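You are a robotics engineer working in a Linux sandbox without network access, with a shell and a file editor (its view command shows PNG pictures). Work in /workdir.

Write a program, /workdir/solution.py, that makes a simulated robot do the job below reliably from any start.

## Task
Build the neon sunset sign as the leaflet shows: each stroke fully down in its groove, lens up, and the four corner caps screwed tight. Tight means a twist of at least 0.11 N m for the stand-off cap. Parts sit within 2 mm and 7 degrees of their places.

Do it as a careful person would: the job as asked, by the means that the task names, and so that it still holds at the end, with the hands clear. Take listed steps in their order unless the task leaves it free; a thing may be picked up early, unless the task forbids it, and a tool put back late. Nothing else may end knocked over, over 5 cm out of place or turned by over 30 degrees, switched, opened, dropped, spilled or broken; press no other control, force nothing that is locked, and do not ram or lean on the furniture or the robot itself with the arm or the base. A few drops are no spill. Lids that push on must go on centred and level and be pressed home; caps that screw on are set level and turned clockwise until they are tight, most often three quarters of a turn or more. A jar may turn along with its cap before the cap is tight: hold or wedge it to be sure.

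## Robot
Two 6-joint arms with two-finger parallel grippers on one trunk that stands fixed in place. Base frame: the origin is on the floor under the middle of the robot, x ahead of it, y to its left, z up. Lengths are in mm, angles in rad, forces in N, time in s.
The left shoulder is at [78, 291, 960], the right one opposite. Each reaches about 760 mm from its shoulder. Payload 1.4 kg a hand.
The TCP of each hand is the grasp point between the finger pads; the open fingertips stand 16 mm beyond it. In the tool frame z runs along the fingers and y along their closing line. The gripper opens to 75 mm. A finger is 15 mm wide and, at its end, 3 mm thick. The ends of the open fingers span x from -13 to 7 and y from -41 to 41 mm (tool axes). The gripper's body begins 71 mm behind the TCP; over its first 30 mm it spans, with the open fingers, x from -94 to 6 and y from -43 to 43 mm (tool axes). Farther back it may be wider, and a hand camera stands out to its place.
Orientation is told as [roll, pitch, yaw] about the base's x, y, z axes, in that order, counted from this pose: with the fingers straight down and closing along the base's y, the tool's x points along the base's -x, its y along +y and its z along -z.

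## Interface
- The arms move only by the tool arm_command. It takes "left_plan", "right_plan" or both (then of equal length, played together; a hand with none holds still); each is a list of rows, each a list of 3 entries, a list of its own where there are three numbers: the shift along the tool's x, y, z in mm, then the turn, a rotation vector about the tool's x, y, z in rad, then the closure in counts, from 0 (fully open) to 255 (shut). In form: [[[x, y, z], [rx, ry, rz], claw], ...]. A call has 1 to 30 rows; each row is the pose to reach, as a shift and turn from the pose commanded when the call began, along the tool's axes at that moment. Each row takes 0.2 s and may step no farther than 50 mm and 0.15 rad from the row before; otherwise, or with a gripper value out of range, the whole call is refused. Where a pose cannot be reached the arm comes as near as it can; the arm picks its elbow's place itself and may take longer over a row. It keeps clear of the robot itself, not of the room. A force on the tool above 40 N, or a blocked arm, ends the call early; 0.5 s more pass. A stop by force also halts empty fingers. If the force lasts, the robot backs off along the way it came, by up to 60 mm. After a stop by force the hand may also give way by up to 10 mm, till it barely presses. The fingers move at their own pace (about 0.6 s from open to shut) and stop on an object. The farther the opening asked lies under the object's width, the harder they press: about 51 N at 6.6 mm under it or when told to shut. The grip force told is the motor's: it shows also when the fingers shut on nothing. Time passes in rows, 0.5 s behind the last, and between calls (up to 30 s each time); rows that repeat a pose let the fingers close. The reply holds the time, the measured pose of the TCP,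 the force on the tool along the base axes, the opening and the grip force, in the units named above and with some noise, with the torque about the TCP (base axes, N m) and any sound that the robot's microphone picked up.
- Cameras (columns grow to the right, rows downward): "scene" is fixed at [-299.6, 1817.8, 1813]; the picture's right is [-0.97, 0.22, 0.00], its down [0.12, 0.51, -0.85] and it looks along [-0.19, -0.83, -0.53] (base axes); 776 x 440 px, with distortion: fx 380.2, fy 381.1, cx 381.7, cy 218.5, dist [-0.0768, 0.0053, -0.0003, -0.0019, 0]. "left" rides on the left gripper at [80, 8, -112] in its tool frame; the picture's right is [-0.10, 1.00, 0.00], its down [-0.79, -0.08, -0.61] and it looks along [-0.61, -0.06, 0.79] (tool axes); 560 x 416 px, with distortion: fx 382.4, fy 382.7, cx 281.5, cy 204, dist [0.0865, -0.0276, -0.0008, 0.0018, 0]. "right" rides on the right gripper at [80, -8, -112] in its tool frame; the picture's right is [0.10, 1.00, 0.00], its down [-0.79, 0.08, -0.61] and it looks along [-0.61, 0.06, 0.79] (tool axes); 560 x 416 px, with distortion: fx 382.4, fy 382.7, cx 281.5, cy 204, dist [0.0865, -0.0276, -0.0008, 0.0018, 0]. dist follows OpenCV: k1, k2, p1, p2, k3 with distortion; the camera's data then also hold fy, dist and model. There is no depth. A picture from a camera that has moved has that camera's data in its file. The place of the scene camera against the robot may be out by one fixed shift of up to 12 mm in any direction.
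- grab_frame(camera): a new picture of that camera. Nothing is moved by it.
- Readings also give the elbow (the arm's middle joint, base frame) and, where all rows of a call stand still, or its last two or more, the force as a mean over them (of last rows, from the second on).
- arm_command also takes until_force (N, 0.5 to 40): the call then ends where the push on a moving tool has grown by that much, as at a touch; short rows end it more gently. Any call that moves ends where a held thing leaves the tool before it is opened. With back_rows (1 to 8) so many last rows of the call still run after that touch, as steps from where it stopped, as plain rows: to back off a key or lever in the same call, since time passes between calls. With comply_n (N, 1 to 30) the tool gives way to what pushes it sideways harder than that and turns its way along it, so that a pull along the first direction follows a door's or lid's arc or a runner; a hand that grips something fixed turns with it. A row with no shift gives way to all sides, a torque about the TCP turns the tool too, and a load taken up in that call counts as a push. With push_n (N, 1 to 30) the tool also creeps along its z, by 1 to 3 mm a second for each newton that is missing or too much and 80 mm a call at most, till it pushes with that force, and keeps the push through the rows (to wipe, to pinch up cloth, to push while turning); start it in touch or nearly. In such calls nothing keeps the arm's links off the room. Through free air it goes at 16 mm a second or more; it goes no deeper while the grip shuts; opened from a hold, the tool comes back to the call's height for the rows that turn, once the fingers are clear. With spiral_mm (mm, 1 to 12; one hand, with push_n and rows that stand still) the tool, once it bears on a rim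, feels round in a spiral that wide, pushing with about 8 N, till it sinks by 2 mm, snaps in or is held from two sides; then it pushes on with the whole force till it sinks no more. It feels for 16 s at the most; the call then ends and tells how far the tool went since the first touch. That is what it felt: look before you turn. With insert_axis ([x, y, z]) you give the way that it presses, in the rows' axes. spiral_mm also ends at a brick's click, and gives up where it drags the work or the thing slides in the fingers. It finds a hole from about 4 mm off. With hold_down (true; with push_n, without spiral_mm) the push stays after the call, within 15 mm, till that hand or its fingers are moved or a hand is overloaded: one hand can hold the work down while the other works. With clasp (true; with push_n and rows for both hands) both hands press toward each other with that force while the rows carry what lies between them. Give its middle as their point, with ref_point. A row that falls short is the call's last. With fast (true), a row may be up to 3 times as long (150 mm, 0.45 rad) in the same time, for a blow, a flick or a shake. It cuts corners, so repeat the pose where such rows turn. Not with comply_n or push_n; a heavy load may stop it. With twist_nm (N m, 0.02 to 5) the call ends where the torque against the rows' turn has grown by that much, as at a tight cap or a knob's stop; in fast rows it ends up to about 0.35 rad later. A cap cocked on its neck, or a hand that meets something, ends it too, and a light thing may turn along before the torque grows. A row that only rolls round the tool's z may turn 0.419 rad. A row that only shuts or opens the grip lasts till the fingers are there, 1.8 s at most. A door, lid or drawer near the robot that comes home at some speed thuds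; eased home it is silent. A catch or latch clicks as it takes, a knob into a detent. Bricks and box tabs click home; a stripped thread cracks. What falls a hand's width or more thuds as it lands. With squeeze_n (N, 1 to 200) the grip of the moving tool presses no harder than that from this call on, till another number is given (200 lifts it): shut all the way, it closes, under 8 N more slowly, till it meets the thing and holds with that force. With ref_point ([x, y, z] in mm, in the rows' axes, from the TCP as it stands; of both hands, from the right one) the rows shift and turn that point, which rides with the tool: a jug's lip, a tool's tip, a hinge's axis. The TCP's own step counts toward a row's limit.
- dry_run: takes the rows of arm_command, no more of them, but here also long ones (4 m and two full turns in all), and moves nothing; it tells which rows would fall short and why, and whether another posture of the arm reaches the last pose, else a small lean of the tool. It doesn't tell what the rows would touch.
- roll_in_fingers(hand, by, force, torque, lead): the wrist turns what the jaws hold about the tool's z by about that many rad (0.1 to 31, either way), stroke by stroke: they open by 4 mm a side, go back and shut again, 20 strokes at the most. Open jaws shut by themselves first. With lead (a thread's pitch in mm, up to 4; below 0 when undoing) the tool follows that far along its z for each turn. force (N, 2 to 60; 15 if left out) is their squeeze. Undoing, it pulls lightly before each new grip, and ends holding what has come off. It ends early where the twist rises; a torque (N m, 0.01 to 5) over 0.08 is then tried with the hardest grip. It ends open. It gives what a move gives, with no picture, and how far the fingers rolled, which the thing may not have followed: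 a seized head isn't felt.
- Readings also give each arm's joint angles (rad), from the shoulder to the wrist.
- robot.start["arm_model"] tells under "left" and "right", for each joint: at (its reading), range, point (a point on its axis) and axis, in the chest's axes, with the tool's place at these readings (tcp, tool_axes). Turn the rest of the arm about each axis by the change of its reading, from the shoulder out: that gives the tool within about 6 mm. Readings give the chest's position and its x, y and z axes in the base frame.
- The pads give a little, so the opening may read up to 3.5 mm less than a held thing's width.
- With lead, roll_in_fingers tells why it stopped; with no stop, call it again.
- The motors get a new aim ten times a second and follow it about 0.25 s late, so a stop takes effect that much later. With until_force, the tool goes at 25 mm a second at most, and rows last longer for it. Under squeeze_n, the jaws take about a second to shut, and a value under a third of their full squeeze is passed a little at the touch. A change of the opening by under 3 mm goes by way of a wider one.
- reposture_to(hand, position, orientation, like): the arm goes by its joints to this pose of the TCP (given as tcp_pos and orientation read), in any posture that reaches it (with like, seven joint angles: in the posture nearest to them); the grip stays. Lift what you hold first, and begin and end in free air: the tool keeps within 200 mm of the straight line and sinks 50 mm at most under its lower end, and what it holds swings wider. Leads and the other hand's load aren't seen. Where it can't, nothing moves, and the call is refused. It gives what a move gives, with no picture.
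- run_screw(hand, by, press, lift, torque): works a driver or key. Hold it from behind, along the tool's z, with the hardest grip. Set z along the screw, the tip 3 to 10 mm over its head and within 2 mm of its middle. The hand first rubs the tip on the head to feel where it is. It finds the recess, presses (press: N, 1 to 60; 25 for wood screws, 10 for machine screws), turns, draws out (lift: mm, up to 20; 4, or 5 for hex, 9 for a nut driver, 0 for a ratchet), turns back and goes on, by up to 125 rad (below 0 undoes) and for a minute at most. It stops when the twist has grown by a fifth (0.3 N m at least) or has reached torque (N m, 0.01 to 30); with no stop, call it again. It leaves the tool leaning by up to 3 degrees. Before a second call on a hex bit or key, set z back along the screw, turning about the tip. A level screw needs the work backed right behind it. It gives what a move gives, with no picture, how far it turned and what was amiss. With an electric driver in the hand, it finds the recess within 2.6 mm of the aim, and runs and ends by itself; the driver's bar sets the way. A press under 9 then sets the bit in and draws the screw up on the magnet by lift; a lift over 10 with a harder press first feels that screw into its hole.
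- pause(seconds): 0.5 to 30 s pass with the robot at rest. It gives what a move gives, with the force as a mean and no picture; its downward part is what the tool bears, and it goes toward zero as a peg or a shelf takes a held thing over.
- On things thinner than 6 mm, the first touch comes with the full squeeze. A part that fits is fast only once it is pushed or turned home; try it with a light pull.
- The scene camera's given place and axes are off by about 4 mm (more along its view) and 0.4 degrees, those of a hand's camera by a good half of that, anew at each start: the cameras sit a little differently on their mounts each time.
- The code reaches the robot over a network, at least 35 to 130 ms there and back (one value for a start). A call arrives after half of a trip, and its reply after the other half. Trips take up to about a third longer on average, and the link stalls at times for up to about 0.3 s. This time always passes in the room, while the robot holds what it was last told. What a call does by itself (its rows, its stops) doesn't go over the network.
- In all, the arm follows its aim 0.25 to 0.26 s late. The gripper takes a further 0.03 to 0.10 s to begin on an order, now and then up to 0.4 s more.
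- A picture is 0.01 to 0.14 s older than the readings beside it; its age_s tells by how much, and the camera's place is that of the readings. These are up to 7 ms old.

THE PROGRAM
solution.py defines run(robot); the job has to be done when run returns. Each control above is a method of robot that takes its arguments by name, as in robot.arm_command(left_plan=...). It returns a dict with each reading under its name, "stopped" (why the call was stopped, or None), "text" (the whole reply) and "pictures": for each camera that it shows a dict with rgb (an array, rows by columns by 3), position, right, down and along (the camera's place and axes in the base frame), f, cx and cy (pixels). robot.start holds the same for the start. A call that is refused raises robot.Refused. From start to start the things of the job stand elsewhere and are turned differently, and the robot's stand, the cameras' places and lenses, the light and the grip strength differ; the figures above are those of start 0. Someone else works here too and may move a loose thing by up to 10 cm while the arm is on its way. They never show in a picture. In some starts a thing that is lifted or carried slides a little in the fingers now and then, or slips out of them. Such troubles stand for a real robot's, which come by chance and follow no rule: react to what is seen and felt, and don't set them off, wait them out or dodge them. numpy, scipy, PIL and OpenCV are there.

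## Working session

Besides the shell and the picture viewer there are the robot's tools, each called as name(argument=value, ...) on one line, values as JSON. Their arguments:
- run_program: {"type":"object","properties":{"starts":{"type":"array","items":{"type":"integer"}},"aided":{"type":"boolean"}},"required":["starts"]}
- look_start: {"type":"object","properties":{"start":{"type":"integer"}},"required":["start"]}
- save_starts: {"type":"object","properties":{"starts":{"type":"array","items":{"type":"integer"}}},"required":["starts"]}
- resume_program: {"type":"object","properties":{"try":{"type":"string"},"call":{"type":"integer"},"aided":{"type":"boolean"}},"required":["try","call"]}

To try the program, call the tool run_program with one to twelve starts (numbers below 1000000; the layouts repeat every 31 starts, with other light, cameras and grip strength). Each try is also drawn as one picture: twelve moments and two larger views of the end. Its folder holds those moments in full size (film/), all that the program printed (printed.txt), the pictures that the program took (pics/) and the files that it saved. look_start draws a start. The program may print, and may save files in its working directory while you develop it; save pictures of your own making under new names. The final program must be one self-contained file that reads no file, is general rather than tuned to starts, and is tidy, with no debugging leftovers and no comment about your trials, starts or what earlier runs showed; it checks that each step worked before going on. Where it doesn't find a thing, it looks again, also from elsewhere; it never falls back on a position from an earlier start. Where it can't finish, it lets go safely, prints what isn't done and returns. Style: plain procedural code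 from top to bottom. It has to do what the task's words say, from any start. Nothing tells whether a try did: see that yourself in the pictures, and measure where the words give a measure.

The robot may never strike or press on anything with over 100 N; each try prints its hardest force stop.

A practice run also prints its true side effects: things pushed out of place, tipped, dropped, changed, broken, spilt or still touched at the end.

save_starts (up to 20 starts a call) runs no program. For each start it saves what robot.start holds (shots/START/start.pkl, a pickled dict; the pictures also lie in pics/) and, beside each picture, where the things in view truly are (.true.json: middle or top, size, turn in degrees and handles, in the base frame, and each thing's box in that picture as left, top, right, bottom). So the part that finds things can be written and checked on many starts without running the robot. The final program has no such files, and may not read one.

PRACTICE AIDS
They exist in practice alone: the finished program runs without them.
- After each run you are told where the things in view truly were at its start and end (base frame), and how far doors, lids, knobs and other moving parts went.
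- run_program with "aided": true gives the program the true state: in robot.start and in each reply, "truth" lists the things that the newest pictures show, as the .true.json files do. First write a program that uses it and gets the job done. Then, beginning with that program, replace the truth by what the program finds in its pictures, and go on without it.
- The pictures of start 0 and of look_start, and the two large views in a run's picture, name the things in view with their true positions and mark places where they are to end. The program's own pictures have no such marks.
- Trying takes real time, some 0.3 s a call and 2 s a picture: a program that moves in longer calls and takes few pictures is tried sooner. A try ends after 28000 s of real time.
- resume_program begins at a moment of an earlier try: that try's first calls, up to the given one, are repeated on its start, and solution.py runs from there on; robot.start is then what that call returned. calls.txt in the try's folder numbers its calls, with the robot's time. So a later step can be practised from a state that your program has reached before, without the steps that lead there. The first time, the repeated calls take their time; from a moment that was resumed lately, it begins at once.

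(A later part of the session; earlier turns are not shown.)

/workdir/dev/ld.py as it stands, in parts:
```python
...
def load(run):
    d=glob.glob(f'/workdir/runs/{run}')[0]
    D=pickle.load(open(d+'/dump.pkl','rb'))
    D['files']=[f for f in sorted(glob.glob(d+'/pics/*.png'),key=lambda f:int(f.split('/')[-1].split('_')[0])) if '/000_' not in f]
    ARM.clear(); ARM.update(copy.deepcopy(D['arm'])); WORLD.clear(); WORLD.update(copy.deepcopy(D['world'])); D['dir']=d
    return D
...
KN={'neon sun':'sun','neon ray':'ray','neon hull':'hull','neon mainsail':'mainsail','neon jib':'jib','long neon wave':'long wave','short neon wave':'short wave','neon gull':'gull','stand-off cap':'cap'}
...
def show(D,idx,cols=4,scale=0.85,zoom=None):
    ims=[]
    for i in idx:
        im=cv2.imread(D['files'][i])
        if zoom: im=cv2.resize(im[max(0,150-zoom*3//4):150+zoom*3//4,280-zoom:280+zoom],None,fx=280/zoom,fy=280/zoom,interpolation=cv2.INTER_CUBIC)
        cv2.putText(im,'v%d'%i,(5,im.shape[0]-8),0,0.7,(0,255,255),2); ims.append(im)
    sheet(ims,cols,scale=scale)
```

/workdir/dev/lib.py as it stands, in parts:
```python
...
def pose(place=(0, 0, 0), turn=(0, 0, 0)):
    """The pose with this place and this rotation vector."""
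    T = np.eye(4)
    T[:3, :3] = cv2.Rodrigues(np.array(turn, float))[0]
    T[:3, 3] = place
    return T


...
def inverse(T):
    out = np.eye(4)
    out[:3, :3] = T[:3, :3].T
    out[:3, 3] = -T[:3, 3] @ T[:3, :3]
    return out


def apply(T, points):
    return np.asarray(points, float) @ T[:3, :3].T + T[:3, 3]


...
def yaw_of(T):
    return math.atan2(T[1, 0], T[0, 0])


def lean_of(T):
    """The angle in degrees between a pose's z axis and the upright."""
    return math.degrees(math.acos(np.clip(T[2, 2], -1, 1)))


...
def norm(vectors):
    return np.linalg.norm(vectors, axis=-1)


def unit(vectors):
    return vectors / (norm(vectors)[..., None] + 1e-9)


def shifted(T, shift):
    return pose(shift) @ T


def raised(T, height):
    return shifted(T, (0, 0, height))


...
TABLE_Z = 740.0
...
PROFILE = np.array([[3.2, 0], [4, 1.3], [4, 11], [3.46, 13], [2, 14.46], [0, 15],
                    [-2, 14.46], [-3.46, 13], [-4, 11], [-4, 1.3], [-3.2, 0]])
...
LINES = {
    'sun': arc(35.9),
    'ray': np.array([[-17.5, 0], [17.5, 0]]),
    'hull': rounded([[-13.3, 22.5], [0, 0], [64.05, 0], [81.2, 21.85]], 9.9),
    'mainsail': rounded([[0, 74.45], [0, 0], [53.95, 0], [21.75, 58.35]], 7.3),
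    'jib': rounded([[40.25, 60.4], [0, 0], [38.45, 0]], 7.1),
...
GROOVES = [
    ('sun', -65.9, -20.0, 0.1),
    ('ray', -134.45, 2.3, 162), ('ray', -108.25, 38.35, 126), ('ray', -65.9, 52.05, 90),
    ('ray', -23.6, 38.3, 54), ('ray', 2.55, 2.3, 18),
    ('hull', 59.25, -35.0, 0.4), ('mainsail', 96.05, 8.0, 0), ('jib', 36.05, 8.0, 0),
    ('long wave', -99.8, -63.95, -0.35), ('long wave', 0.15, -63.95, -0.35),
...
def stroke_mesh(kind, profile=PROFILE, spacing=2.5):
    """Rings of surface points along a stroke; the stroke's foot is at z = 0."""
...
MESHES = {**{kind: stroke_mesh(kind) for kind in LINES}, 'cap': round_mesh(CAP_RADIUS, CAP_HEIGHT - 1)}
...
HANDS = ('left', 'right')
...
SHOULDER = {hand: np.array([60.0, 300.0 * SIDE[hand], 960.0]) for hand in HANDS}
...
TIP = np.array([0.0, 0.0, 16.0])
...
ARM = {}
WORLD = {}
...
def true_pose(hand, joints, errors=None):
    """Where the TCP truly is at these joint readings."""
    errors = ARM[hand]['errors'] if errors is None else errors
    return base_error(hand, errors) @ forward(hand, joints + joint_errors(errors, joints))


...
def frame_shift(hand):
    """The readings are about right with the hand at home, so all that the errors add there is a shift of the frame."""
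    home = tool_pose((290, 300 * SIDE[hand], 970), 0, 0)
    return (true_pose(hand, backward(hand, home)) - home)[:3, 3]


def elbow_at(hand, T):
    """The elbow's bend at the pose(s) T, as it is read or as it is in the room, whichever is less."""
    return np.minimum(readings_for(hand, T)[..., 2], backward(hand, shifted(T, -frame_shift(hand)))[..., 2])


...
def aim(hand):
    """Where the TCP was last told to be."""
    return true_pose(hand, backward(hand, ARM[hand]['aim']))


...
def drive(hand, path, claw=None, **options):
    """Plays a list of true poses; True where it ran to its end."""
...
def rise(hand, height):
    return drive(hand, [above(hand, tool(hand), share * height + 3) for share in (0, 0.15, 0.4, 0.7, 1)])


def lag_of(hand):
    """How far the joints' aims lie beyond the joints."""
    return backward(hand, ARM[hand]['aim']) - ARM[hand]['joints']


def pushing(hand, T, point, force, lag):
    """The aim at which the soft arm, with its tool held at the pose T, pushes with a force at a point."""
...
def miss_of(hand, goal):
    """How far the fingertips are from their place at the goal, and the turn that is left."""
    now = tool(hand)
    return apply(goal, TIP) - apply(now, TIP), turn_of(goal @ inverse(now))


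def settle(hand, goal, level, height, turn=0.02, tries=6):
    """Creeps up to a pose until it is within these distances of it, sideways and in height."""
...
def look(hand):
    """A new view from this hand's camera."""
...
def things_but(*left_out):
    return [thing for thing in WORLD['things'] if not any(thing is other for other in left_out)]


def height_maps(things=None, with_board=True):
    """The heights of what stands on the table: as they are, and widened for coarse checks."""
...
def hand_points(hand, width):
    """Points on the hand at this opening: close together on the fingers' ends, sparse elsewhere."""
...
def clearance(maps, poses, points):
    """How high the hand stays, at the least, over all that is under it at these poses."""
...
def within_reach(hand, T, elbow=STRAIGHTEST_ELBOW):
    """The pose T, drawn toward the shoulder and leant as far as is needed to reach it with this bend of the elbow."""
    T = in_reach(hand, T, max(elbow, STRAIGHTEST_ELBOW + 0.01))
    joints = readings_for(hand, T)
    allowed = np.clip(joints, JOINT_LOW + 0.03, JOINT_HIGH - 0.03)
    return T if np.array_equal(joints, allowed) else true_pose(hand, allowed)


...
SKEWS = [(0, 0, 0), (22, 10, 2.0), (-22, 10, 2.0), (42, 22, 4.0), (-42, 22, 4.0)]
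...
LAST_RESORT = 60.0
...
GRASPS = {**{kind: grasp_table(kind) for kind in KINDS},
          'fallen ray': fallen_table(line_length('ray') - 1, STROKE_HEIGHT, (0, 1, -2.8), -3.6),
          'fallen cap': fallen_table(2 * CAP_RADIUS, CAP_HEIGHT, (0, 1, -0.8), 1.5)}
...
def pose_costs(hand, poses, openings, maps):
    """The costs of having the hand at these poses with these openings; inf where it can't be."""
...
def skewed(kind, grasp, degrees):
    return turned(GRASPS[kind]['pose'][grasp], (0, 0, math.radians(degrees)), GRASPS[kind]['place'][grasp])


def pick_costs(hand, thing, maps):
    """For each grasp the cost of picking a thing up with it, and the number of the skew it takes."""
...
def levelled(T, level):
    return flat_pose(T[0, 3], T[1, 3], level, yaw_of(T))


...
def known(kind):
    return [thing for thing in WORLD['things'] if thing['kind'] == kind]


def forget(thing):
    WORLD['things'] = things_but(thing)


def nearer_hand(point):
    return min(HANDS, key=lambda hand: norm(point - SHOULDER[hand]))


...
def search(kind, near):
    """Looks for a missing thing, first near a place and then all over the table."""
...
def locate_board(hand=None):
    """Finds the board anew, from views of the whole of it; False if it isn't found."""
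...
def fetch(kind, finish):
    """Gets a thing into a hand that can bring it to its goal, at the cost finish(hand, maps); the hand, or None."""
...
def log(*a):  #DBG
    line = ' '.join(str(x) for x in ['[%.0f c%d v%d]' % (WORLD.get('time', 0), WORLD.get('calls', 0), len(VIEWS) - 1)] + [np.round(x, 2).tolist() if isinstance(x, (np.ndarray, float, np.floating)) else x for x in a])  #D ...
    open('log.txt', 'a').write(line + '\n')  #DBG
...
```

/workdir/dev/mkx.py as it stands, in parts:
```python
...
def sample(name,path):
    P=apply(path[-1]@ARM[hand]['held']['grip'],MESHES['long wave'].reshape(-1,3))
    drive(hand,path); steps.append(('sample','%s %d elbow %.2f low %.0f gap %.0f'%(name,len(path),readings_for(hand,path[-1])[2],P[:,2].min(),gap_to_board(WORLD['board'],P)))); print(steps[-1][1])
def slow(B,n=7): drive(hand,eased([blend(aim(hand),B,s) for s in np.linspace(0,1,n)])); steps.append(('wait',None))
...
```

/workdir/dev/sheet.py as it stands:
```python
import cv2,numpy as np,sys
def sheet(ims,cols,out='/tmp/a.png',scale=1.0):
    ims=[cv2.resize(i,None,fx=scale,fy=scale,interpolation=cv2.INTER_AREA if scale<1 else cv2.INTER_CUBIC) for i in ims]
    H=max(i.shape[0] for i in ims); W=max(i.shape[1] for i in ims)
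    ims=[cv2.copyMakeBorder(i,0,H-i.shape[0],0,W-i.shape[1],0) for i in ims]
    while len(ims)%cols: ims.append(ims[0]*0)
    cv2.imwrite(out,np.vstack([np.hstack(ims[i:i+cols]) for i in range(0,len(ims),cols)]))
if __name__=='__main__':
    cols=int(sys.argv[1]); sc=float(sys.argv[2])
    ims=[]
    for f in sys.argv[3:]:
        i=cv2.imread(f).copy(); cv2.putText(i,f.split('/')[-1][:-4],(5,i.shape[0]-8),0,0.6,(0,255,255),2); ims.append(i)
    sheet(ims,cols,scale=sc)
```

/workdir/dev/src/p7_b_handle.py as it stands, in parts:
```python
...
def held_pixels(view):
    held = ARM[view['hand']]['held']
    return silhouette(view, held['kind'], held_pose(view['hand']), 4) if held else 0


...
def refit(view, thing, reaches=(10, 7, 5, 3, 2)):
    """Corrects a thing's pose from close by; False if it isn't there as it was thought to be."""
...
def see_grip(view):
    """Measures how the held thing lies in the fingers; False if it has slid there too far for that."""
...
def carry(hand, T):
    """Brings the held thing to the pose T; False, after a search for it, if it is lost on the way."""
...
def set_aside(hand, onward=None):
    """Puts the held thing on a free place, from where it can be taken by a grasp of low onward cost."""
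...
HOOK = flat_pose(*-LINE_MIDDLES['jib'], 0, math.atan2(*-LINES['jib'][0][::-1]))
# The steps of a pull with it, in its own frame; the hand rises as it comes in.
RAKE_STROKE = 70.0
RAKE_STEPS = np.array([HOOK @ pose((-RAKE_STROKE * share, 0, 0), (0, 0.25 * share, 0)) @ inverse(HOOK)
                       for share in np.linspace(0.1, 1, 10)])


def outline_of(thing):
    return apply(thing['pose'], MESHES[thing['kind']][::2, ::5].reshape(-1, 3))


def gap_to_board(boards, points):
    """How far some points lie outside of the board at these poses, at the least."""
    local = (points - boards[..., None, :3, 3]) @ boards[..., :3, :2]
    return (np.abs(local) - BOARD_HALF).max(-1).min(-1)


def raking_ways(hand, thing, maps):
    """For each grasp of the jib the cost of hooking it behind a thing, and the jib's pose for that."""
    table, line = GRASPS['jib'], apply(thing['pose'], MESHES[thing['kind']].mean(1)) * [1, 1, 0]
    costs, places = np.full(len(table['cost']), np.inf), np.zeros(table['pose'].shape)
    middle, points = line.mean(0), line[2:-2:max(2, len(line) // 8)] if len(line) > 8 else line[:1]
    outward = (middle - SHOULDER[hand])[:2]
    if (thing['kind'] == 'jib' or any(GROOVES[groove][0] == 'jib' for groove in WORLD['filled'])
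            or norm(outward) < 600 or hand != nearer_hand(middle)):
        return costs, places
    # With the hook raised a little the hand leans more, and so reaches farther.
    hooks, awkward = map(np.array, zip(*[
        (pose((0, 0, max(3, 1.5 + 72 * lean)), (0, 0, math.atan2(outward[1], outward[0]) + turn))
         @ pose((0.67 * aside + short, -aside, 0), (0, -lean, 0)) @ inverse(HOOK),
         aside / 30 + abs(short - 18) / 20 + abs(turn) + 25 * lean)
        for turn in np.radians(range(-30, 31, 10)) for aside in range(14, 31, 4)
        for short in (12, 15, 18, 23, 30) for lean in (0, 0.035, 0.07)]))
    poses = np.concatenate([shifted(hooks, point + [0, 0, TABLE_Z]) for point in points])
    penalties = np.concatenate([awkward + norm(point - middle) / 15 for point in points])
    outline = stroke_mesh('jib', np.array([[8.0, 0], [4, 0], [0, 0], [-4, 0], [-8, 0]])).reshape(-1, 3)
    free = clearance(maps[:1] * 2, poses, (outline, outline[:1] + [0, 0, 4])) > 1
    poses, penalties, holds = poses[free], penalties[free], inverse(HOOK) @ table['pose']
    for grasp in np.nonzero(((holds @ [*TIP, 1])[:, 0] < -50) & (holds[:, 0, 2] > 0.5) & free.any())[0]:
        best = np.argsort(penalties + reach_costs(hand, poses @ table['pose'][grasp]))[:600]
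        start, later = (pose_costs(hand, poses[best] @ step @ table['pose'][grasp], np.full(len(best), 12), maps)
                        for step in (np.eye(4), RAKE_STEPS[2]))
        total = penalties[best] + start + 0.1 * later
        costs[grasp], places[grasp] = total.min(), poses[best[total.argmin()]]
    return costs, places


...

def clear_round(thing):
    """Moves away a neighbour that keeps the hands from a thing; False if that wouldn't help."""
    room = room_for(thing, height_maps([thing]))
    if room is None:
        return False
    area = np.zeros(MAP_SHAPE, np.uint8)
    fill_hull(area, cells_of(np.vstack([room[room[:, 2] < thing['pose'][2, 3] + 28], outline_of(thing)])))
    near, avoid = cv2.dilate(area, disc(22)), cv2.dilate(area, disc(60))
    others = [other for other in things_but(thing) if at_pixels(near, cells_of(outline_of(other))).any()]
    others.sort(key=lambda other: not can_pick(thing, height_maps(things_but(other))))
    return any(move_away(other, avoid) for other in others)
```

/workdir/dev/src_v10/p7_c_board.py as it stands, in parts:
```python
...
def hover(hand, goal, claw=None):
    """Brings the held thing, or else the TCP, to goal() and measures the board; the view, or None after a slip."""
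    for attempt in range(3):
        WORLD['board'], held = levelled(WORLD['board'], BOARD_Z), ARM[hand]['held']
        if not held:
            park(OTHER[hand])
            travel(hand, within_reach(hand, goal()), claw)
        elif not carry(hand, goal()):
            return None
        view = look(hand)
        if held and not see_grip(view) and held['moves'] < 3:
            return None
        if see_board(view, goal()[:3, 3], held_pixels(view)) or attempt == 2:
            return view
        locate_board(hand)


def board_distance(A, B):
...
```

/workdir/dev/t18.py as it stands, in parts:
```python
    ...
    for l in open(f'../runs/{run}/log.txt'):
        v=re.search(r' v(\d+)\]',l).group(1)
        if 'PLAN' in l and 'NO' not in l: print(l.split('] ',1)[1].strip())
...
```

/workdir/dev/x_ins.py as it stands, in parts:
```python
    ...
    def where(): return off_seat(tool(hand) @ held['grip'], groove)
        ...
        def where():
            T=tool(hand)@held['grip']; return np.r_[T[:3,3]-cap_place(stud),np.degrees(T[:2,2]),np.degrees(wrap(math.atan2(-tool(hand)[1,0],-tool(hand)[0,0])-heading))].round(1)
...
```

```bash
cd /workdir/dev; python3 - <<'E'
p='src/p7_b_handle.py'; s=open(p).read()
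old=s[s.index("    outline = stroke_mesh('jib'"):s.index("    for grasp in np.nonzero(((holds")]
new='''    roomy, free = (clearance(maps[:1] * 2, poses, (outline, outline[:1] + [0, 0, 4])) > 1 for outline in RAKE_OUTLINES)
    poses, penalties, holds = poses[free], (penalties + 3 * ~roomy)[free], inverse(HOOK) @ table['pose']
'''
s=s.replace(old,new)
s=s.replace('''                       for share in np.linspace(0.1, 1, 10)])
''','''                       for share in np.linspace(0.1, 1, 10)])
# The ground that it takes, with room to spare and with next to none.
RAKE_OUTLINES = [stroke_mesh('jib', np.linspace((-half, 0), (half, 0), 5)).reshape(-1, 3) for half in (8, 5)]
''')
open(p,'w').write(s)
p='src/p7_c_board.py'; s=open(p).read()
s=s.replace('''            return view
        locate_board(hand)
''','''            return view
        if not locate_board(hand):
            raise RuntimeError('the board is nowhere to be seen')
''')
open(p,'w').write(s)
E
./mk.sh; (python3 oracle.py 19 26 3 7 11 > /tmp/o1.txt 2>&1 &) ; python3 ins.py '030_start43' | cut -c1-260; grep -E "SEARCH|DROPPED|NOT |STAND|STOPPED|SLID|SLIPPED" ../runs/030_start43/log.txt | cut -c1-120 | head -50
```

```text
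== 030_start43
 AWAY@v34 AWAY@v38 AWAY@v42 AWAY@v46 AWAY@v50 AWAY@v54 AWAY@v58 PULL@v62 PULL@v64 PULL@v66
 427 0 sun: P W(-92,-1,p9,r14,c1.04) t-4.9 F-4.5 off0.89
 468 1 ray: P W(180,1,p9,r14,c0.65) t-4.6 F-4.7 off0.38
 505 2 ray: P W(180,-1,p9,r14,c0.76) t-4.4 F-5.8 off0.38
 546 3 ray: P(stage) P P W(180,1,p9,r14,c0.65) t-5.5 F-4.1 F-3.8 NOT_DOWN@v93 W(180,-1,p9,r14,c0.74) t-5.9 F-3.8 F-3.8 off0.46
 685 4 ray: P(stage) P W(0,1,p9,r14,c0.51) t-5.5 F-5.6 off0.49
 767 5 ray: P(None) P RAKE@v107 SEARCH@v111 P(None) P P RAKE@v118 SEARCH@v122 P(None) P RAKE@v127 SEARCH@v131 P(stage) P SLID@v139 W(180,-1,p9,r14,c0.66) t-5.5 F-6.3 off0.95
1020 6 hull: P W(52,-1,p9,r14,c1.47) t-3.8 F-3.6 off0.2
1073 7 mainsail: P(None) AWAY@v147 PULL@v151 PULL@v153 P(stage) P(stage) P RAKE@v162 SEARCH@v166 P(stage) P RAKE@v171 SEARCH@v175 P(None) P RAKE@v180 SEARCH@v182 P(None) P RAKE@v186 SEARCH@v190 P(None) P RAKE@v195 SEARCH@v199 P(None) P RAKE@v204 SEARCH@v208 P(
1775 8 jib: P(stage) P W(0,-1,p9,r14,c3.08) t-4.9 F-6.1 off0.45
1848 9 long wave: P W(-20,1,p9,r14,c1.23) t-2.9 F-5.8 off1.45 off0.72
1893 10 long wave: P SEARCH@v270 P SEARCH@v273 P SEARCH@v276 P SEARCH@v278 P SEARCH@v281 P W(160,1,p9,r14,c1.27) SLID@v286 t-6.7 F-4.5 F-4.1 NOT_DOWN@v286 W(-20,1,p9,r14,c1.29) t-4.8 F-4.7 off0.48
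2024 11 long wave: P W(-20,1,p9,r14,c1.26) t-5.1 F-4.4 off0.83
2068 12 short wave: P W(160,1,p9,r14,c1.04) t-2.5 t-3.3 F-4.0 off0.96
2118 13 short wave: P W(160,1,p9,r14,c1.03) t-4.5 F-6.0 off0.73
2170 14 gull: P(stage) P W(37,-1,p9,r14,c1.4) t-5.7 F-6.2 off0.84
2227 15 gull: P W(143,1,p9,r14,c2.62) t-5.1 F-3.9 off0.77 off0.41 off0.46 off0.23 off0.32 off0.62 off1.03 off0.74 off0.35 off0.58 off0.66 off0.54 off0.99 off0.36 off0.23 off1.0 off1.08 PULL@v323
2332 STUD 3: P t5.2 F4.2 h3.3 h4.0 TURNING@v331 h-0.1 h-2.2 h-0.2
2576 STUD 2: P t8.5 F3.0 h3.9 TURNING@v349 h-0.4
2916 STUD 1: P t6.8 F4.7 h3.5 TURNING@v370 h-0.3
3092 STUD 0: P t5.2 F4.8 h3.7 TURNING@v383 h-0.7 off0.49 off0.49 off0.32 off0.23 off0.57 off0.76 off0.48 off0.59 off0.54 off0.49 off0.82 off0.25 off1.36 off0.31 off0.43 off0.37 off1.08 end 3286
[652 c386 v93] NOT DOWN
[817 c480 v111] SEARCH ray [719.27, -147.85, 740.24]
[875 c516 v122] SEARCH ray [717.27, -141.34, 739.16]
[934 c551 v131] SEARCH ray [711.45, -131.65, 740.09]
[993 c589 v139] SLID
[1241 c727 v166] SEARCH mainsail [722.89, 218.55, 740.06]
[1296 c763 v175] SEARCH mainsail [720.78, 228.7, 739.61]
[1337 c785 v182] SEARCH mainsail [774.78, 229.93, 740.0]
[1384 c815 v190] SEARCH mainsail [718.78, 236.68, 739.46]
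[1434 c846 v199] SEARCH mainsail [715.86, 243.29, 739.88]
[1490 c881 v208] SEARCH mainsail [715.77, 248.38, 739.53]
[1543 c913 v217] SEARCH mainsail [716.27, 254.14, 739.41]
[1598 c948 v226] SEARCH mainsail [714.98, 260.77, 739.98]
[1652 c981 v235] SEARCH mainsail [710.21, 271.06, 739.46]
[1701 c1013 v244] SEARCH mainsail [709.66, 284.81, 739.65]
[1902 c1126 v270] SEARCH long wave [532.16, -389.34, 740.0]
[1914 c1135 v273] SEARCH long wave [536.82, -388.62, 739.69]
[1929 c1146 v276] SEARCH long wave [536.93, -388.94, 739.88]
[1939 c1153 v278] SEARCH long wave [532.68, -388.42, 740.0]
[1952 c1162 v281] SEARCH long wave [537.09, -388.74, 739.86]
[1979 c1182 v286] SLID
[1995 c1188 v286] NOT DOWN
[2555 c1507 v340] STOPPED stopped in row 6 (right hand): the torque grew by the amount asked; the commanded pose is now 
[2562 c1514 v341] STOPPED stopped in row 3 (right hand): the torque grew by the amount asked; the commanded pose is now 
[2902 c1744 v363] STOPPED stopped in row 7 (left hand): the torque grew by the amount asked; the commanded pose is now t
[2912 c1754 v364] STOPPED stopped in row 3 (left hand): the torque grew by the amount asked; the commanded pose is now t
[3083 c1839 v376] STOPPED stopped in row 7 (right hand): the torque grew by the amount asked; the commanded pose is now 
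[3090 c1846 v377] STOPPED stopped in row 3 (right hand): the torque grew by the amount asked; the commanded pose is now 
[3248 c1933 v389] STOPPED stopped in row 2 (left hand): the torque grew by the amount asked; the commanded pose is now t
[3253 c1939 v390] STOPPED stopped in row 3 (left hand): the torque grew by the amount asked; the commanded pose is now t
```

```bash
cd /workdir/dev; sed -n '/c462 \|RAKE ray/,+14p' ../runs/030_start43/log.txt | grep -E "RAKE|settle|refit|grip" | head -20 | cut -c1-150; echo; sed -n '/RAKE mainsail/,+12p' ../runs/030_start43/log.txt | grep -E "RAKE|settle|refit " | head -24 | cut -c1-150; cat > t.py <<'E'
from ld import *
D=load('030_start43')
print([frame_shift(h).round() for h in HANDS])
for i in (108,109,110,163,164,165,172,173,174,187,188,189):
    v=D['views'][i]
    print(i,[(t['name'][5:],t['centre'],t.get('yaw'),t.get('tilt')) for t in v['truth'] if t['centre'][0]>690 and 'neon' in t['name']])
show(D,[108,109,110,163,164,165],3,0.8)
E
python3 t.py
```

```text
[786 c460 v107] RAKE ray [773.42, -131.68] [759.66, -163.96, 743.0] 0.0
[794 c464 v108]   grip ([-0.1, -0.2, -0.0], 0.49, 0.92) ([-0.3, -0.3, 0.1], 0.52, 0.91)
[794 c464 v108]   refit ray [0.35, -3.32, 0.24] -0.92 49 0.98 0.33
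[794 c464 v108]   settle [1.36, -4.58, -25.05] [0.01, -0.01, 0.19] [1.0, -1.0, -1.0]
[797 c466 v108]   settle [-0.24, 0.4, -0.11] [0.14, -0.14, 0.04] [1.0, -1.0, -1.0]
[811 c476 v111]   grip ([-0.1, -0.2, 0.0], 0.53, 0.94) ([-0.2, -0.2, 0.1], 0.55, 0.92)
[846 c498 v118] RAKE ray [770.25, -129.88] [765.86, -159.22, 742.69] 2.01
[853 c501 v119]   grip ([0.2, -0.0, 0.0], 0.38, 1.07) ([1.2, -0.1, 0.0], 0.45, 0.93)
[853 c501 v119]   refit ray [1.48, 1.58, -0.84] 0.43 34 0.68 0.59
[853 c501 v119]   settle [4.04, 3.47, -24.96] [0.17, -0.63, -0.19] [2.0, 2.0, -0.0]
[856 c503 v119]   settle [-0.39, -0.01, 1.53] [-0.19, 0.2, 0.06] [2.0, 2.0, 1.0]
[869 c512 v122]   grip ([0.2, -0.1, 0.0], 0.44, 0.97) ([0.8, -0.1, -0.0], 0.57, 0.84)
[894 c524 v125]   refit jib [0.19, 3.92, -0.01] 0.47 65 0.64 0.74
[899 c529 v127] RAKE ray [764.44, -121.09] [770.59, -132.02, 742.69] 2.01
[907 c533 v128]   grip ([0.2, 0.1, 0.0], 0.22, 1.23) ([0.7, 0.2, -0.2], 0.37, 1.04)
[907 c533 v128]   refit ray [1.28, 3.23, 0.09] 6.53 33 0.66 0.64
[907 c533 v128]   settle [3.97, 3.72, -18.78] [0.29, -0.64, -0.26] [3.0, 0.0, 5.0]
[910 c535 v128]   settle [-3.23, 0.54, -7.97] [-0.26, 0.28, 0.0] [-1.0, 1.0, -3.0]
[913 c537 v128]   settle [-0.56, -0.11, 1.24] [-0.37, 0.45, 0.14] [-2.0, 1.0, -1.0]
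[927 c547 v131]   grip ([0.1, 0.1, -0.0], 0.22, 1.27) ([0.6, 0.2, -0.2], 0.38, 1.07)

[1211 c708 v162] RAKE mainsail [781.7, 213.8] [772.47, 147.97, 742.69] 2.01
[1217 c711 v163]   refit mainsail [-3.21, -1.89, 0.06] 0.25 60 0.36 1.05
[1217 c711 v163]   settle [-1.39, -1.25, -25.72] [-0.02, -0.26, -0.07] [2.0, 1.0, -2.0]
[1222 c714 v163]   settle [-2.03, -0.19, 0.24] [-0.0, -0.09, 0.0] [-0.0, 0.0, -2.0]
[1262 c740 v171] RAKE mainsail [777.24, 221.39] [766.21, 153.5, 743.0] 0.0
[1268 c743 v172]   refit mainsail [-0.79, 1.21, -0.39] -0.03 60 0.39 0.97
[1268 c743 v172]   settle [0.26, 1.83, -31.38] [-0.18, 0.25, -0.36] [1.0, 1.0, -7.0]
[1273 c746 v172]   settle [0.53, 0.4, 2.99] [0.08, -0.49, 0.21] [1.0, 1.0, -4.0]
[1274 c747 v172]   settle [-0.94, -0.63, 2.61] [0.08, -0.49, 0.2] [-0.0, 0.0, -2.0]
[1275 c748 v172]   settle [-0.53, -0.71, 2.62] [0.09, -0.55, 0.25] [-0.0, -0.0, 1.0]
[1276 c749 v172]   settle [-0.56, -0.53, 2.39] [0.06, -0.42, 0.16] [-0.0, 0.0, 3.0]
[1318 c776 v180] RAKE mainsail [774.78, 229.93] [756.54, 163.19, 743.0] 0.0
[1325 c779 v181]   refit mainsail [-0.48, 1.25, -0.41] 0.32 50 0.33 1.04
[1347 c790 v184]   refit jib [-0.62, 0.32, 0.76] -0.18 83 0.82 0.54
[1347 c790 v184]   settle [-0.42, 1.74, -26.13] [0.35, -0.08, 0.03] [0.0, 1.0, -2.0]
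[1352 c795 v186] RAKE mainsail [774.35, 230.37] [756.15, 163.62, 743.0] 0.0
[1359 c798 v187]   refit mainsail [0.17, 0.88, -0.54] 0.06 52 0.35 1.03
[1359 c798 v187]   settle [0.75, 1.97, -27.0] [-0.14, -0.07, -0.05] [0.0, 1.0, -3.0]
[1362 c800 v187]   settle [0.17, 0.38, -1.18] [-0.17, -0.18, -0.16] [0.0, 2.0, -4.0]
[1405 c828 v195] RAKE mainsail [771.93, 238.05] [744.89, 174.41, 743.0] 0.0
[1412 c831 v196]   refit mainsail [-0.29, 0.39, -0.12] -0.09 57 0.4 0.96
[1412 c831 v196]   settle [-1.46, 1.07, -30.37] [-0.28, -0.03, -0.16] [-1.0, 1.0, -6.0]
[1415 c833 v196]   settle [1.97, -0.55, 2.28] [0.04, -0.3, -0.19] [0.0, 0.0, -4.0]
[1461 c863 v204] RAKE mainsail [771.81, 243.78] [736.6, 184.38, 743.0] 0.0
[array([7., 4., 1.]), array([16.,  3.,  3.])]
108 [('ray', [758.0, -145.0, 748.0], -156.0, 0), ('mainsail', [773.0, 195.0, 748.0], 35.0, 0), ('jib', [743.0, -173.0, 776.0], 116.0, 1)]
109 [('ray', [758.0, -145.0, 748.0], -156.0, 0), ('mainsail', [773.0, 195.0, 748.0], 35.0, 0), ('jib', [745.0, -178.0, 752.0], 116.0, 1)]
110 [('ray', [755.0, -141.0, 748.0], -167.0, 0), ('mainsail', [773.0, 195.0, 748.0], 35.0, 0)]
163 [('mainsail', [773.0, 195.0, 748.0], 35.0, 0), ('jib', [764.0, 131.0, 777.0], 105.0, 1)]
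164 [('mainsail', [773.0, 195.0, 748.0], 35.0, 0), ('jib', [765.0, 131.0, 751.0], 105.0, 2)]
165 [('mainsail', [770.0, 205.0, 748.0], 25.0, 0), ('jib', [704.0, 149.0, 754.0], 104.0, 11)]
172 [('mainsail', [770.0, 205.0, 748.0], 25.0, 0), ('jib', [758.0, 137.0, 783.0], 105.0, 0)]
173 [('mainsail', [770.0, 205.0, 748.0], 25.0, 0), ('jib', [759.0, 140.0, 748.0], 105.0, 1)]
174 [('mainsail', [767.0, 214.0, 748.0], 14.0, 0), ('jib', [693.0, 159.0, 756.0], 104.0, 15)]
187 [('mainsail', [767.0, 214.0, 748.0], 14.0, 0), ('jib', [747.0, 147.0, 778.0], 106.0, 0)]
188 [('mainsail', [767.0, 214.0, 748.0], 14.0, 0), ('jib', [748.0, 149.0, 752.0], 106.0, 1)]
189 [('mainsail', [764.0, 221.0, 748.0], 7.0, 0)]
```

View /tmp/a.png

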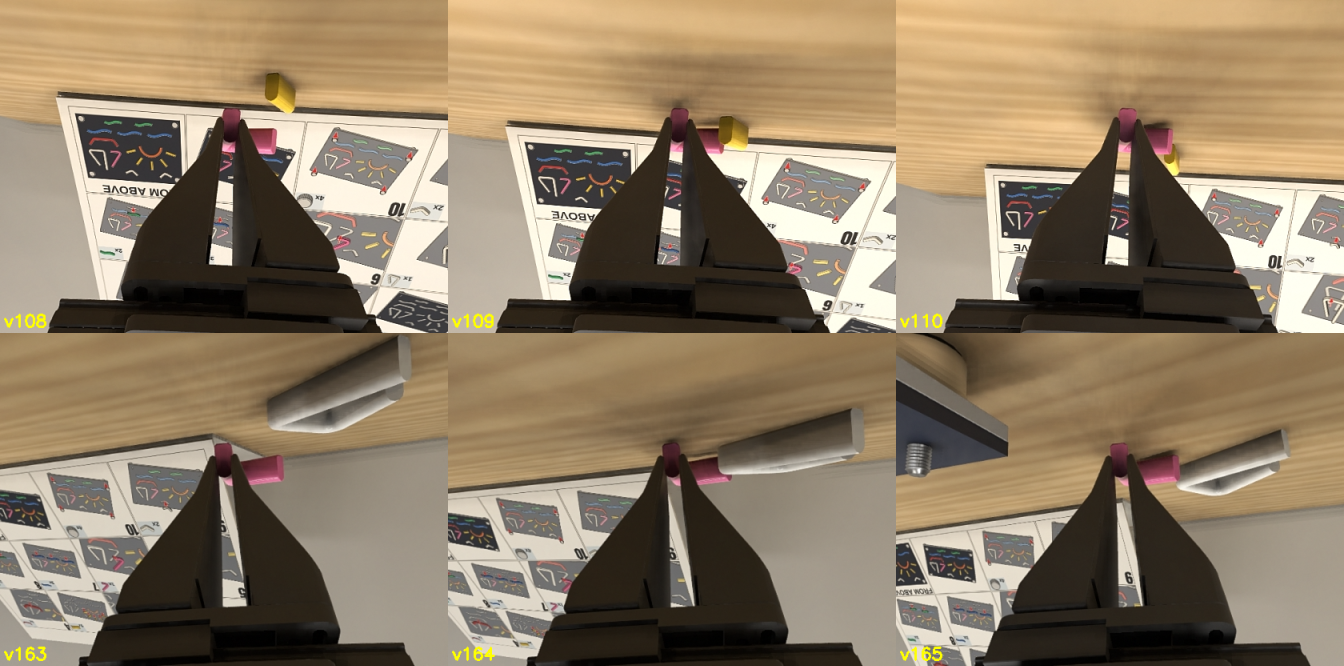

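```bash
cd /workdir/dev; cat /tmp/o1.txt | cut -c1-120; cat > t.py <<'E'
from ld import *
SIDES=[complex(*apply(inverse(HOOK),MESHES['jib'][end,5])[:2]) for end in (1,-2)]
print(SIDES)
def sim(line,radius,way,mu):
    spread=line.var(1,keepdims=True)+20
    for _ in range(35):
        line=line-2*way
        for side in SIDES:
            away,arms=line-np.clip((line/side).real,0,1)*side,line-line.mean(1,keepdims=True)
            k=np.abs(away).argmin(1)[:,None]; away,arm=np.take_along_axis(away,k,1),np.take_along_axis(arms,k,1)
            normal=away/np.abs(away); push=normal*np.exp(1j*np.clip(np.angle(way/normal),-mu,mu))
            lever=(arm.conj()*push).imag; ln=(arm.conj()*normal).imag
            line=line+np.maximum(radius-np.abs(away),0)*(spread*push+1j*lever*arms)/(spread*(push/normal).real+np.maximum(lever*ln,0))
    return line+70*way
for run in sorted(glob.glob('/workdir/runs/0[23][0-9]_*/log.txt')):
    L=[l for l in open(run) if ' RAKE ' in l]
    if not L or int(run.split('/')[3][:3])<25: continue
    D=load(run.split('/')[3])
    for l in L:
        n=int(re.search(r' v(\d+)\]',l).group(1)); kind=re.search(r'RAKE ([a-z ]+) \[',l).group(1)
        if n+3>=len(D['views']): continue
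        a,b=D['views'][n+2],D['views'][n+3]; h=a['hand']; ARM.update(copy.deepcopy(a['state']['arm'])); held=ARM[h]['held']
        if not held or held['kind']!='jib' or not b['state']['arm'][h]['held'] or not a['truth']: continue
        H=true_pose(h,a['joints'])@held['grip']@HOOK
        if H[2,3]>752: continue
        t=min([t for t in a['state']['world']['things'] if t['kind']==kind],key=lambda t:norm(t['pose'][:3,3]-H[:3,3]))
        P=apply(inverse(levelled(H,740))@t['pose'],MESHES[kind].mean(1)[1:-1] if kind in LINES else [[0,0,0]]); line=(P[:,0]+1j*P[:,1])[None]
        tr=lambda v:min([x for x in v['truth'] if KN.get(x['name'])==kind.replace('fallen ','')] or [{'centre':[0,0,0],'yaw':0}],key=lambda x:norm(np.array(x['centre'])-t['pose'][:3,3]))
        d=(np.array(tr(b)['centre'])-tr(a)['centre'])@levelled(H,740)[:3,:3]
        out=[(sim(line,8 if kind in LINES else 15.4,np.array([[-1+0j]]),mu)-line).mean() for mu in (0,0.3,0.6)]
        print(D['dir'][-11:],kind,'true',d[:2].round(),'sim',[(round(o.real),round(o.imag)) for o in out],'min y',round(P[:,1].min()))
E
python3 t.py
```

```text
19 N 20 picks 41 down 21 away 10 pull 2 rake 2 [] tilts [8, 29, 0, 8, 8, 50, 46, 8, 29, 0, 8, 35, 8, 8, 15, 8, 22, 35, 1
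[(-69.48290789785423-2.2185453474321548e-10j), (-19.603245975779682+29.417044893770026j)]
025_start43 ray true [-3.  4.] sim [(-4, 7), (-7, 6), (-11, 6)] min y 27
025_start43 ray true [-3.  4.] sim [(-2, 5), (-4, 5), (-7, 5)] min y 29
025_start43 ray true [-57.  -9.] sim [(3, 13), (-54, 7), (-53, 7)] min y 13
025_start50 ray true [-67.  -9.] sim [(-14, 3), (-58, -4), (-60, 0)] min y 16
025_start59 ray true [-59.  -2.] sim [(-62, 6), (-61, -2), (-62, 0)] min y 13
029_start43 ray true [-2.  4.] sim [(-2, 5), (-4, 5), (-7, 4)] min y 28
029_start43 ray true [-5.  6.] sim [(-1, 3), (-2, 3), (-3, 3)] min y 32
029_start43 ray true [-58.   2.] sim [(-52, -12), (-50, 5), (-50, 5)] min y 15
029_start57 sun true [-22.   2.] sim [(-8, 7), (-19, 7), (-58, 4)] min y 1
030_start43 ray true [-3.  4.] sim [(-2, 4), (-4, 4), (-6, 4)] min y 29
030_start43 ray true [-6.  7.] sim [(-4, 9), (-9, 8), (-16, 8)] min y 27
030_start43 ray true [-57.  -4.] sim [(8, 15), (-52, 10), (-55, 13)] min y 12
030_start43 mainsail true [-6.  9.] sim [(-8, 9), (-17, 10), (-25, 9)] min y 29
030_start43 mainsail true [-6.  8.] sim [(-6, 8), (-10, 8), (-17, 8)] min y 29
030_start43 mainsail true [-5.  6.] sim [(-4, 7), (-6, 7), (-10, 6)] min y 30
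030_start43 mainsail true [-3.  5.] sim [(-4, 7), (-7, 7), (-11, 6)] min y 30
030_start43 mainsail true [-3.  5.] sim [(-4, 7), (-8, 7), (-12, 7)] min y 30
030_start43 mainsail true [-4.  6.] sim [(-3, 7), (-6, 7), (-9, 6)] min y 30
030_start43 mainsail true [-10.   8.] sim [(-6, 14), (-12, 13), (-52, 0)] min y 24
030_start43 mainsail true [-9. 11.] sim [(-6, 14), (-10, 13), (-16, 12)] min y 24
030_start43 mainsail true [-36.   9.] sim [(-43, 12), (-47, 7), (-51, 2)] min y 16
030_start51 long wave true [-21.  14.] sim [(-13, 12), (-21, 10), (-44, 6)] min y 12
030_start57 sun true [-31.   2.] sim [(-7, 8), (-16, 8), (-59, 4)] min y 0
030_start57 sun true [-12.   3.] sim [(-2, 3), (-5, 4), (-28, 6)] min y -13
030_start57 ray true [-61. -11.] sim [(-14, 7), (-52, 0), (-53, 0)] min y 16
```

```bash
cd /workdir/dev; python3 - <<'E'
p='src/p7_b_handle.py'; s=open(p).read()
a=s.index("# The steps of a pull with it"); b=s.index("def outline_of")
s=s[:a]+'''HOOK_SIDES = [complex(*apply(inverse(HOOK), MESHES['jib'][end, 5])[:2]) for end in (1, -2)]
# The ground that it takes, with room to spare and with next to none.
RAKE_OUTLINES = [stroke_mesh('jib', np.linspace((-half, 0), (half, 0), 5)).reshape(-1, 3) for half in (8, 5)]
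# A pull goes along the long side, or veers toward the foot's side; the hand rises as it comes in.
RAKE_STROKE, RAKE_FRICTION, RAKE_WAYS = 70.0, 0.25, -np.exp(-1j * np.array([0, 0.3, 0.6]))
RAKE_STEPS = np.array([[HOOK @ pose(RAKE_STROKE * share * np.array([way.real, way.imag, 0]), (0, 0.25 * share, 0))
                        @ inverse(HOOK) for share in np.linspace(0, 1, 11)] for way in RAKE_WAYS])


'''+s[b:]
a=s.index("def raking_ways"); b=s.index("def clear_round")
s=s[:a]+'''def raked_by(thing, hooks, ways):
    """How far pulls would shift a thing, as it is pushed out of the hook step by step; places are complex numbers here."""
    mesh = MESHES[thing['kind']]
    reach = PROFILE[:, 0].max() + norm((mesh - mesh.mean(1, keepdims=True))[..., :2]).max()
    points = apply(thing['pose'], mesh.mean(1)[1:-1:2] if len(mesh) > 2 else mesh.mean(1))
    # The hook is taken to come down a little wide of its aim.
    line = start = (points - hooks[:, None, :3, 3]) @ hooks[:, :3, :2] @ [1, 1j] + 2j
    spread, ways = start[0].var() + 20, ways[:, None]
    for _, side in product(range(round(RAKE_STROKE / 2.5)), HOOK_SIDES):
        line = line - 2.5 / len(HOOK_SIDES) * ways
        gaps, arms = line - np.clip((line / side).real, 0, 1) * side, line - line.mean(1, keepdims=True)
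        gap, arm = (np.take_along_axis(values, np.abs(gaps).argmin(1)[:, None], 1) for values in (gaps, arms))
        normal = np.exp(1j * np.angle(gap))
        push = normal * np.exp(1j * np.clip(np.angle(ways / normal), -RAKE_FRICTION, RAKE_FRICTION))
        lever = (arm.conj() * push).imag
        yielding = spread * (push / normal).real + np.maximum(lever * (arm.conj() * normal).imag, 0)
        line = line + np.maximum(reach - np.abs(gap), 0) / yielding * (spread * push + 1j * lever * arms)
    shifts = (line - start + RAKE_STROKE * ways).mean(1)[:, None]
    return (shifts.real * hooks[:, :3, 0] + shifts.imag * hooks[:, :3, 1]) * [1, 1, 0]


def hooking_poses(thing, heading, maps):
    """Poses of the jib with its foot behind a thing and clear of everything, and how awkward each one is."""
    line = apply(thing['pose'], MESHES[thing['kind']].mean(1)) * [1, 1, 0] + [0, 0, TABLE_Z]
    points = line[2:-2:max(2, len(line) // 8)] if len(line) > 8 else line[:1]
    # With the hook raised a little the hand leans more, and so reaches farther.
    hooks, awkward = map(np.array, zip(*[
        (pose((0, 0, max(3, 1.5 + 72 * lean)), (0, 0, heading + turn))
         @ pose((0.67 * aside + short, -aside, 0), (0, -lean, 0)) @ inverse(HOOK), abs(short - 18) / 20 + abs(turn) + 25 * lean)
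        for turn in np.radians(range(-30, 41, 10)) for aside in range(10, 31, 4)
        for short in (12, 15, 18, 23, 30) for lean in (0, 0.035, 0.07)]))
    poses = np.concatenate([shifted(hooks, point) for point in points])
    roomy, free = (clearance(maps[:1] * 2, poses, (outline, outline[:1] + [0, 0, 4])) > 1 for outline in RAKE_OUTLINES)
    return poses[free], (np.tile(awkward, len(points)) + 3 * ~roomy)[free]


def raking_ways(hand, thing, maps):
    """For each grasp of the jib the cost of raking a thing in with it, and the jib's poses through that pull."""
    holds, outward = GRASPS['jib']['pose'], (thing['pose'][:3, 3] - SHOULDER[hand]) * [1, 1, 0]
    costs, pulls = np.full(len(holds), np.inf), np.zeros((len(holds), *RAKE_STEPS.shape[1:]))
    if (thing['kind'] == 'jib' or any(GROOVES[groove][0] == 'jib' for groove in WORLD['filled'])
            or norm(outward) < 600 or hand != nearer_hand(thing['pose'][:3, 3])):
        return costs, pulls
    places, penalties = hooking_poses(thing, math.atan2(outward[1], outward[0]), maps)
    on_hook = inverse(HOOK) @ holds
    grasps = np.nonzero(((on_hook @ [*TIP, 1])[:, 0] < -50) & (on_hook[:, 0, 2] > 0.5) & (len(places) > 0))[0]
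    reaches = np.array([pose_costs(hand, places @ holds[grasp], np.full(len(places), 12), maps) for grasp in grasps])
    if not np.isfinite(reaches).any():
        return costs, pulls
    beside = ((thing['pose'] - places @ HOOK)[:, :3, 3] * (places @ HOOK)[:, :3, 1]).sum(1)
    likely = np.argsort(penalties + reaches.min(0) + beside / 5)[:400]
    chosen, ways = np.repeat(likely, len(RAKE_WAYS)), np.tile(np.arange(len(RAKE_WAYS)), len(likely))
    shifts = raked_by(thing, places[chosen] @ HOOK, RAKE_WAYS[ways])
    gains = norm(outward) - norm(outward + shifts)
    jammed = np.array([gap_to_board(WORLD['board'], outline_of(thing) + shift) < 3 for shift in shifts])
    penalties = penalties[chosen] + np.where(gains > 2, (55 - np.minimum(gains, 55)) / 6, np.inf) + 6 * jammed
    for grasp, reach in zip(grasps, reaches):
        later = pose_costs(hand, places[chosen] @ RAKE_STEPS[ways, 3] @ holds[grasp], np.full(len(chosen), 12), maps)
        totals = penalties + reach[chosen] + 0.1 * later
        costs[grasp], pulls[grasp] = totals.min(), places[chosen[totals.argmin()]] @ RAKE_STEPS[ways[totals.argmin()]]
    return costs, pulls


def rake(thing):
    """Draws a thing nearer, with the loose jib for a hook; False where that can't be done."""
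    hand, seen = nearer_hand(thing['pose'][:3, 3]), thing['pose']
    inward = RAKE_STROKE * unit((SHOULDER[hand] - seen[:3, 3]) * [1, 1, 0])
    costs = {other: raking_ways(other, thing, height_maps(things_but(*known('jib'))))[0] - 3 for other in HANDS}
    if gap_to_board(WORLD['board'], outline_of(thing) + inward) < 0 or not np.isfinite(costs[hand]).any():
        return False
    if fetch('jib', lambda other, maps: costs[other] - costs[hand].min()) is None:
        return False
    held = ARM[hand]['held']
    cost, pull = (values[held['grasp']] for values in raking_ways(hand, thing, height_maps()))
    log('RAKE', thing['kind'], seen[:2, 3], pull[0][:3, 3], lean_of(pull[0]), (pull[-1] - pull[0])[:2, 3], cost)  #DBG
    if np.isfinite(cost) and carry(hand, raised(pull[0], 24)):
        view = look(hand)
        see_grip(view)
        if refit(dict(view, free=view['free'] & (1 - held_pixels(view))), thing):
            path = shifted(pull, (thing['pose'] - seen)[:3, 3]) @ inverse(held['grip'])
            settle(hand, within_reach(hand, path[0]), 3, 2.5, 0.03, 4)
            look(hand)  #DBG
            if miss_of(hand, path[0])[0][2] > -7:
                lag, shift = lag_of(hand), (pull[-1] - pull[0])[:3, 3] * [1, 1, 0]
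                drive(hand, [pushing(hand, T, T[:3, 3], np.zeros(3), lag) for T in path[1:]])
                look(hand)  #DBG
                drive(hand, [shifted(aim(hand), -0.08 * shift)])
                thing['pose'] = shifted(thing['pose'], 0.8 * shift)
            rise(hand, 35)
    if ARM[hand]['held']:
        set_aside(hand)
    forget(thing)
    search(thing['kind'], thing['pose'][:3, 3])
    return True


def room_for(thing, maps):
    """Points on a hand that takes a thing in the best way, or else rakes it in; None if neither can be done."""
    kind, ways = thing['kind'], []
    for hand in HANDS:
        costs, skews = pick_costs(hand, thing, maps)
        ways.append((costs.min(), hand, thing['pose'] @ skewed(kind, costs.argmin(), SKEWS[skews[costs.argmin()]][0])))
    for hand in HANDS if min(way[0] for way in ways) > LAST_RESORT / 2 else ():
        costs, pulls = raking_ways(hand, thing, maps)
        ways.append((LAST_RESORT / 2 + costs.min(), hand, pulls[costs.argmin(), 0] @ GRASPS['jib']['pose'][costs.argmin()]))
    cost, hand, T = min(ways, key=lambda way: way[0])
    return apply(T, np.vstack(hand_points(hand, 44))) if np.isfinite(cost) else None


'''+s[b:]
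open(p,'w').write(s)
E
./mk.sh; cat > t.py <<'E'
from ld import *
import time
for run in sorted(glob.glob('/workdir/runs/0[23][0-9]_*/log.txt')):
    L=[l for l in open(run) if ' RAKE ' in l]
    if not L or int(run.split('/')[3][:3])<25: continue
    D=load(run.split('/')[3]); W=dict(WORLD)
    for l in L[:5]:
        n=int(re.search(r' v(\d+)\]',l).group(1)); kind=re.search(r'RAKE ([a-z ]+) \[',l).group(1)
        a=D['views'][n]; h=a['hand']; ARM.update(copy.deepcopy(a['state']['arm'])); WORLD.update(copy.deepcopy(a['state']['world']))
        xy=np.array(eval(re.search(r'(\[[-\d., ]+\])',l[l.index('RAKE'):]).group(1)))
        t=min([t for t in WORLD['things'] if t['kind']==kind],key=lambda t:norm(t['pose'][:2,3]-xy))
        t0=time.time(); c,p=raking_ways(h,t,height_maps(things_but(*known('jib')))); t1=time.time()-t0
        if not np.isfinite(c.min()): print(D['dir'][-11:],kind,None); continue
        p=p[c.argmin()]; H=p[0]@HOOK; d=(inverse(H)@p[-1]@HOOK)[:2,3]; way=np.array([complex(*unit(d))])
        print(D['dir'][-11:],kind,xy,'cost %.1f'%c.min(),'turn',round(math.degrees(yaw_of(H)-math.atan2(*(xy-SHOULDER[h][:2])[::-1]))),'lean',round(lean_of(H)),'way',d.round(),'shift',raked_by(t,H[None],way)[0,:2].round(),'elbow %.2f'%elbow_at(h,p[0]@GRASPS['jib']['pose'][c.argmin()]),'%.1fs'%t1)
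E
python3 t.py
```

```text
025_start43 ray [ 771.59 -133.73] cost 2.4 turn -10 lean 0 way [-67.  21.] shift [-56.  14.] elbow 0.49 0.3s
025_start43 ray [ 770.51 -133.7 ] cost 3.0 turn -20 lean 0 way [-67.  21.] shift [-56.  24.] elbow 0.51 0.3s
025_start43 ray [ 769.19 -131.81] cost 4.0 turn 0 lean 2 way [-67.  21.] shift [-55.  -9.] elbow 0.43 0.3s
025_start43 ray [ 765.4  -126.86] cost 2.9 turn 0 lean 2 way [-70.  -0.] shift [-51. -10.] elbow 0.60 0.3s
025_start43 ray [ 765.4  -126.86] cost 2.9 turn 0 lean 2 way [-70.  -0.] shift [-51. -10.] elbow 0.60 0.3s
025_start50 ray [ 785.14 -209.5 ] cost 5.0 turn 0 lean 2 way [-70.  -0.] shift [-64.  -7.] elbow 0.58 0.3s
025_start57 sun [794.72 230.85] cost 5.7 turn -10 lean 0 way [-67.  21.] shift [-25.  25.] elbow 0.78 0.4s
025_start59 ray [ 758.17 -165.15] cost 0.5 turn 0 lean 0 way [-67.  21.] shift [-56.  -2.] elbow 0.84 0.4s
029_start43 ray [ 773.36 -131.48] cost 3.8 turn -20 lean 2 way [-67.  21.] shift [-53.  21.] elbow 0.55 0.3s
029_start43 ray [ 769.69 -128.96] cost 4.9 turn 0 lean 2 way [-67.  21.] shift [-66.  -9.] elbow 0.57 0.3s
029_start43 ray [ 765.08 -120.55] cost 2.3 turn -10 lean 2 way [-67.  21.] shift [-59.   3.] elbow 0.57 0.3s
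029_start57 sun [794.04 228.55] cost 5.5 turn -10 lean 0 way [-58.  40.] shift [-23.  37.] elbow 0.85 0.4s
030_start43 ray [ 773.42 -131.68] cost 3.0 turn -10 lean 2 way [-67.  21.] shift [-55.  19.] elbow 0.62 0.3s
030_start43 ray [ 770.25 -129.88] cost 4.7 turn -10 lean 2 way [-67.  21.] shift [-50.  13.] elbow 0.52 0.3s
030_start43 ray [ 764.44 -121.09] cost 2.5 turn -10 lean 2 way [-67.  21.] shift [-57.   0.] elbow 0.54 0.3s
030_start43 mainsail [781.7 213.8] cost 6.7 turn -20 lean 2 way [-58.  40.] shift [-26.  57.] elbow 0.58 0.3s
030_start43 mainsail [777.24 221.39] cost 4.4 turn -10 lean 2 way [-58.  40.] shift [-40.  52.] elbow 0.61 0.3s
030_start51 long wave [712.26 -73.22] cost 0.9 turn 20 lean 0 way [-58.  40.] shift [-61.  -3.] elbow 0.80 0.6s
030_start57 sun [791.39 229.47] cost 5.5 turn -10 lean 0 way [-67.  21.] shift [-24.  23.] elbow 0.88 0.4s
030_start57 sun [787.65 242.23] cost 8.0 turn -10 lean 0 way [-58.  40.] shift [-10.  17.] elbow 1.00 0.3s
030_start57 ray [703.92 102.45] cost 0.3 turn 0 lean 0 way [-70.   0.] shift [-54.  12.] elbow 1.16 0.6s
```

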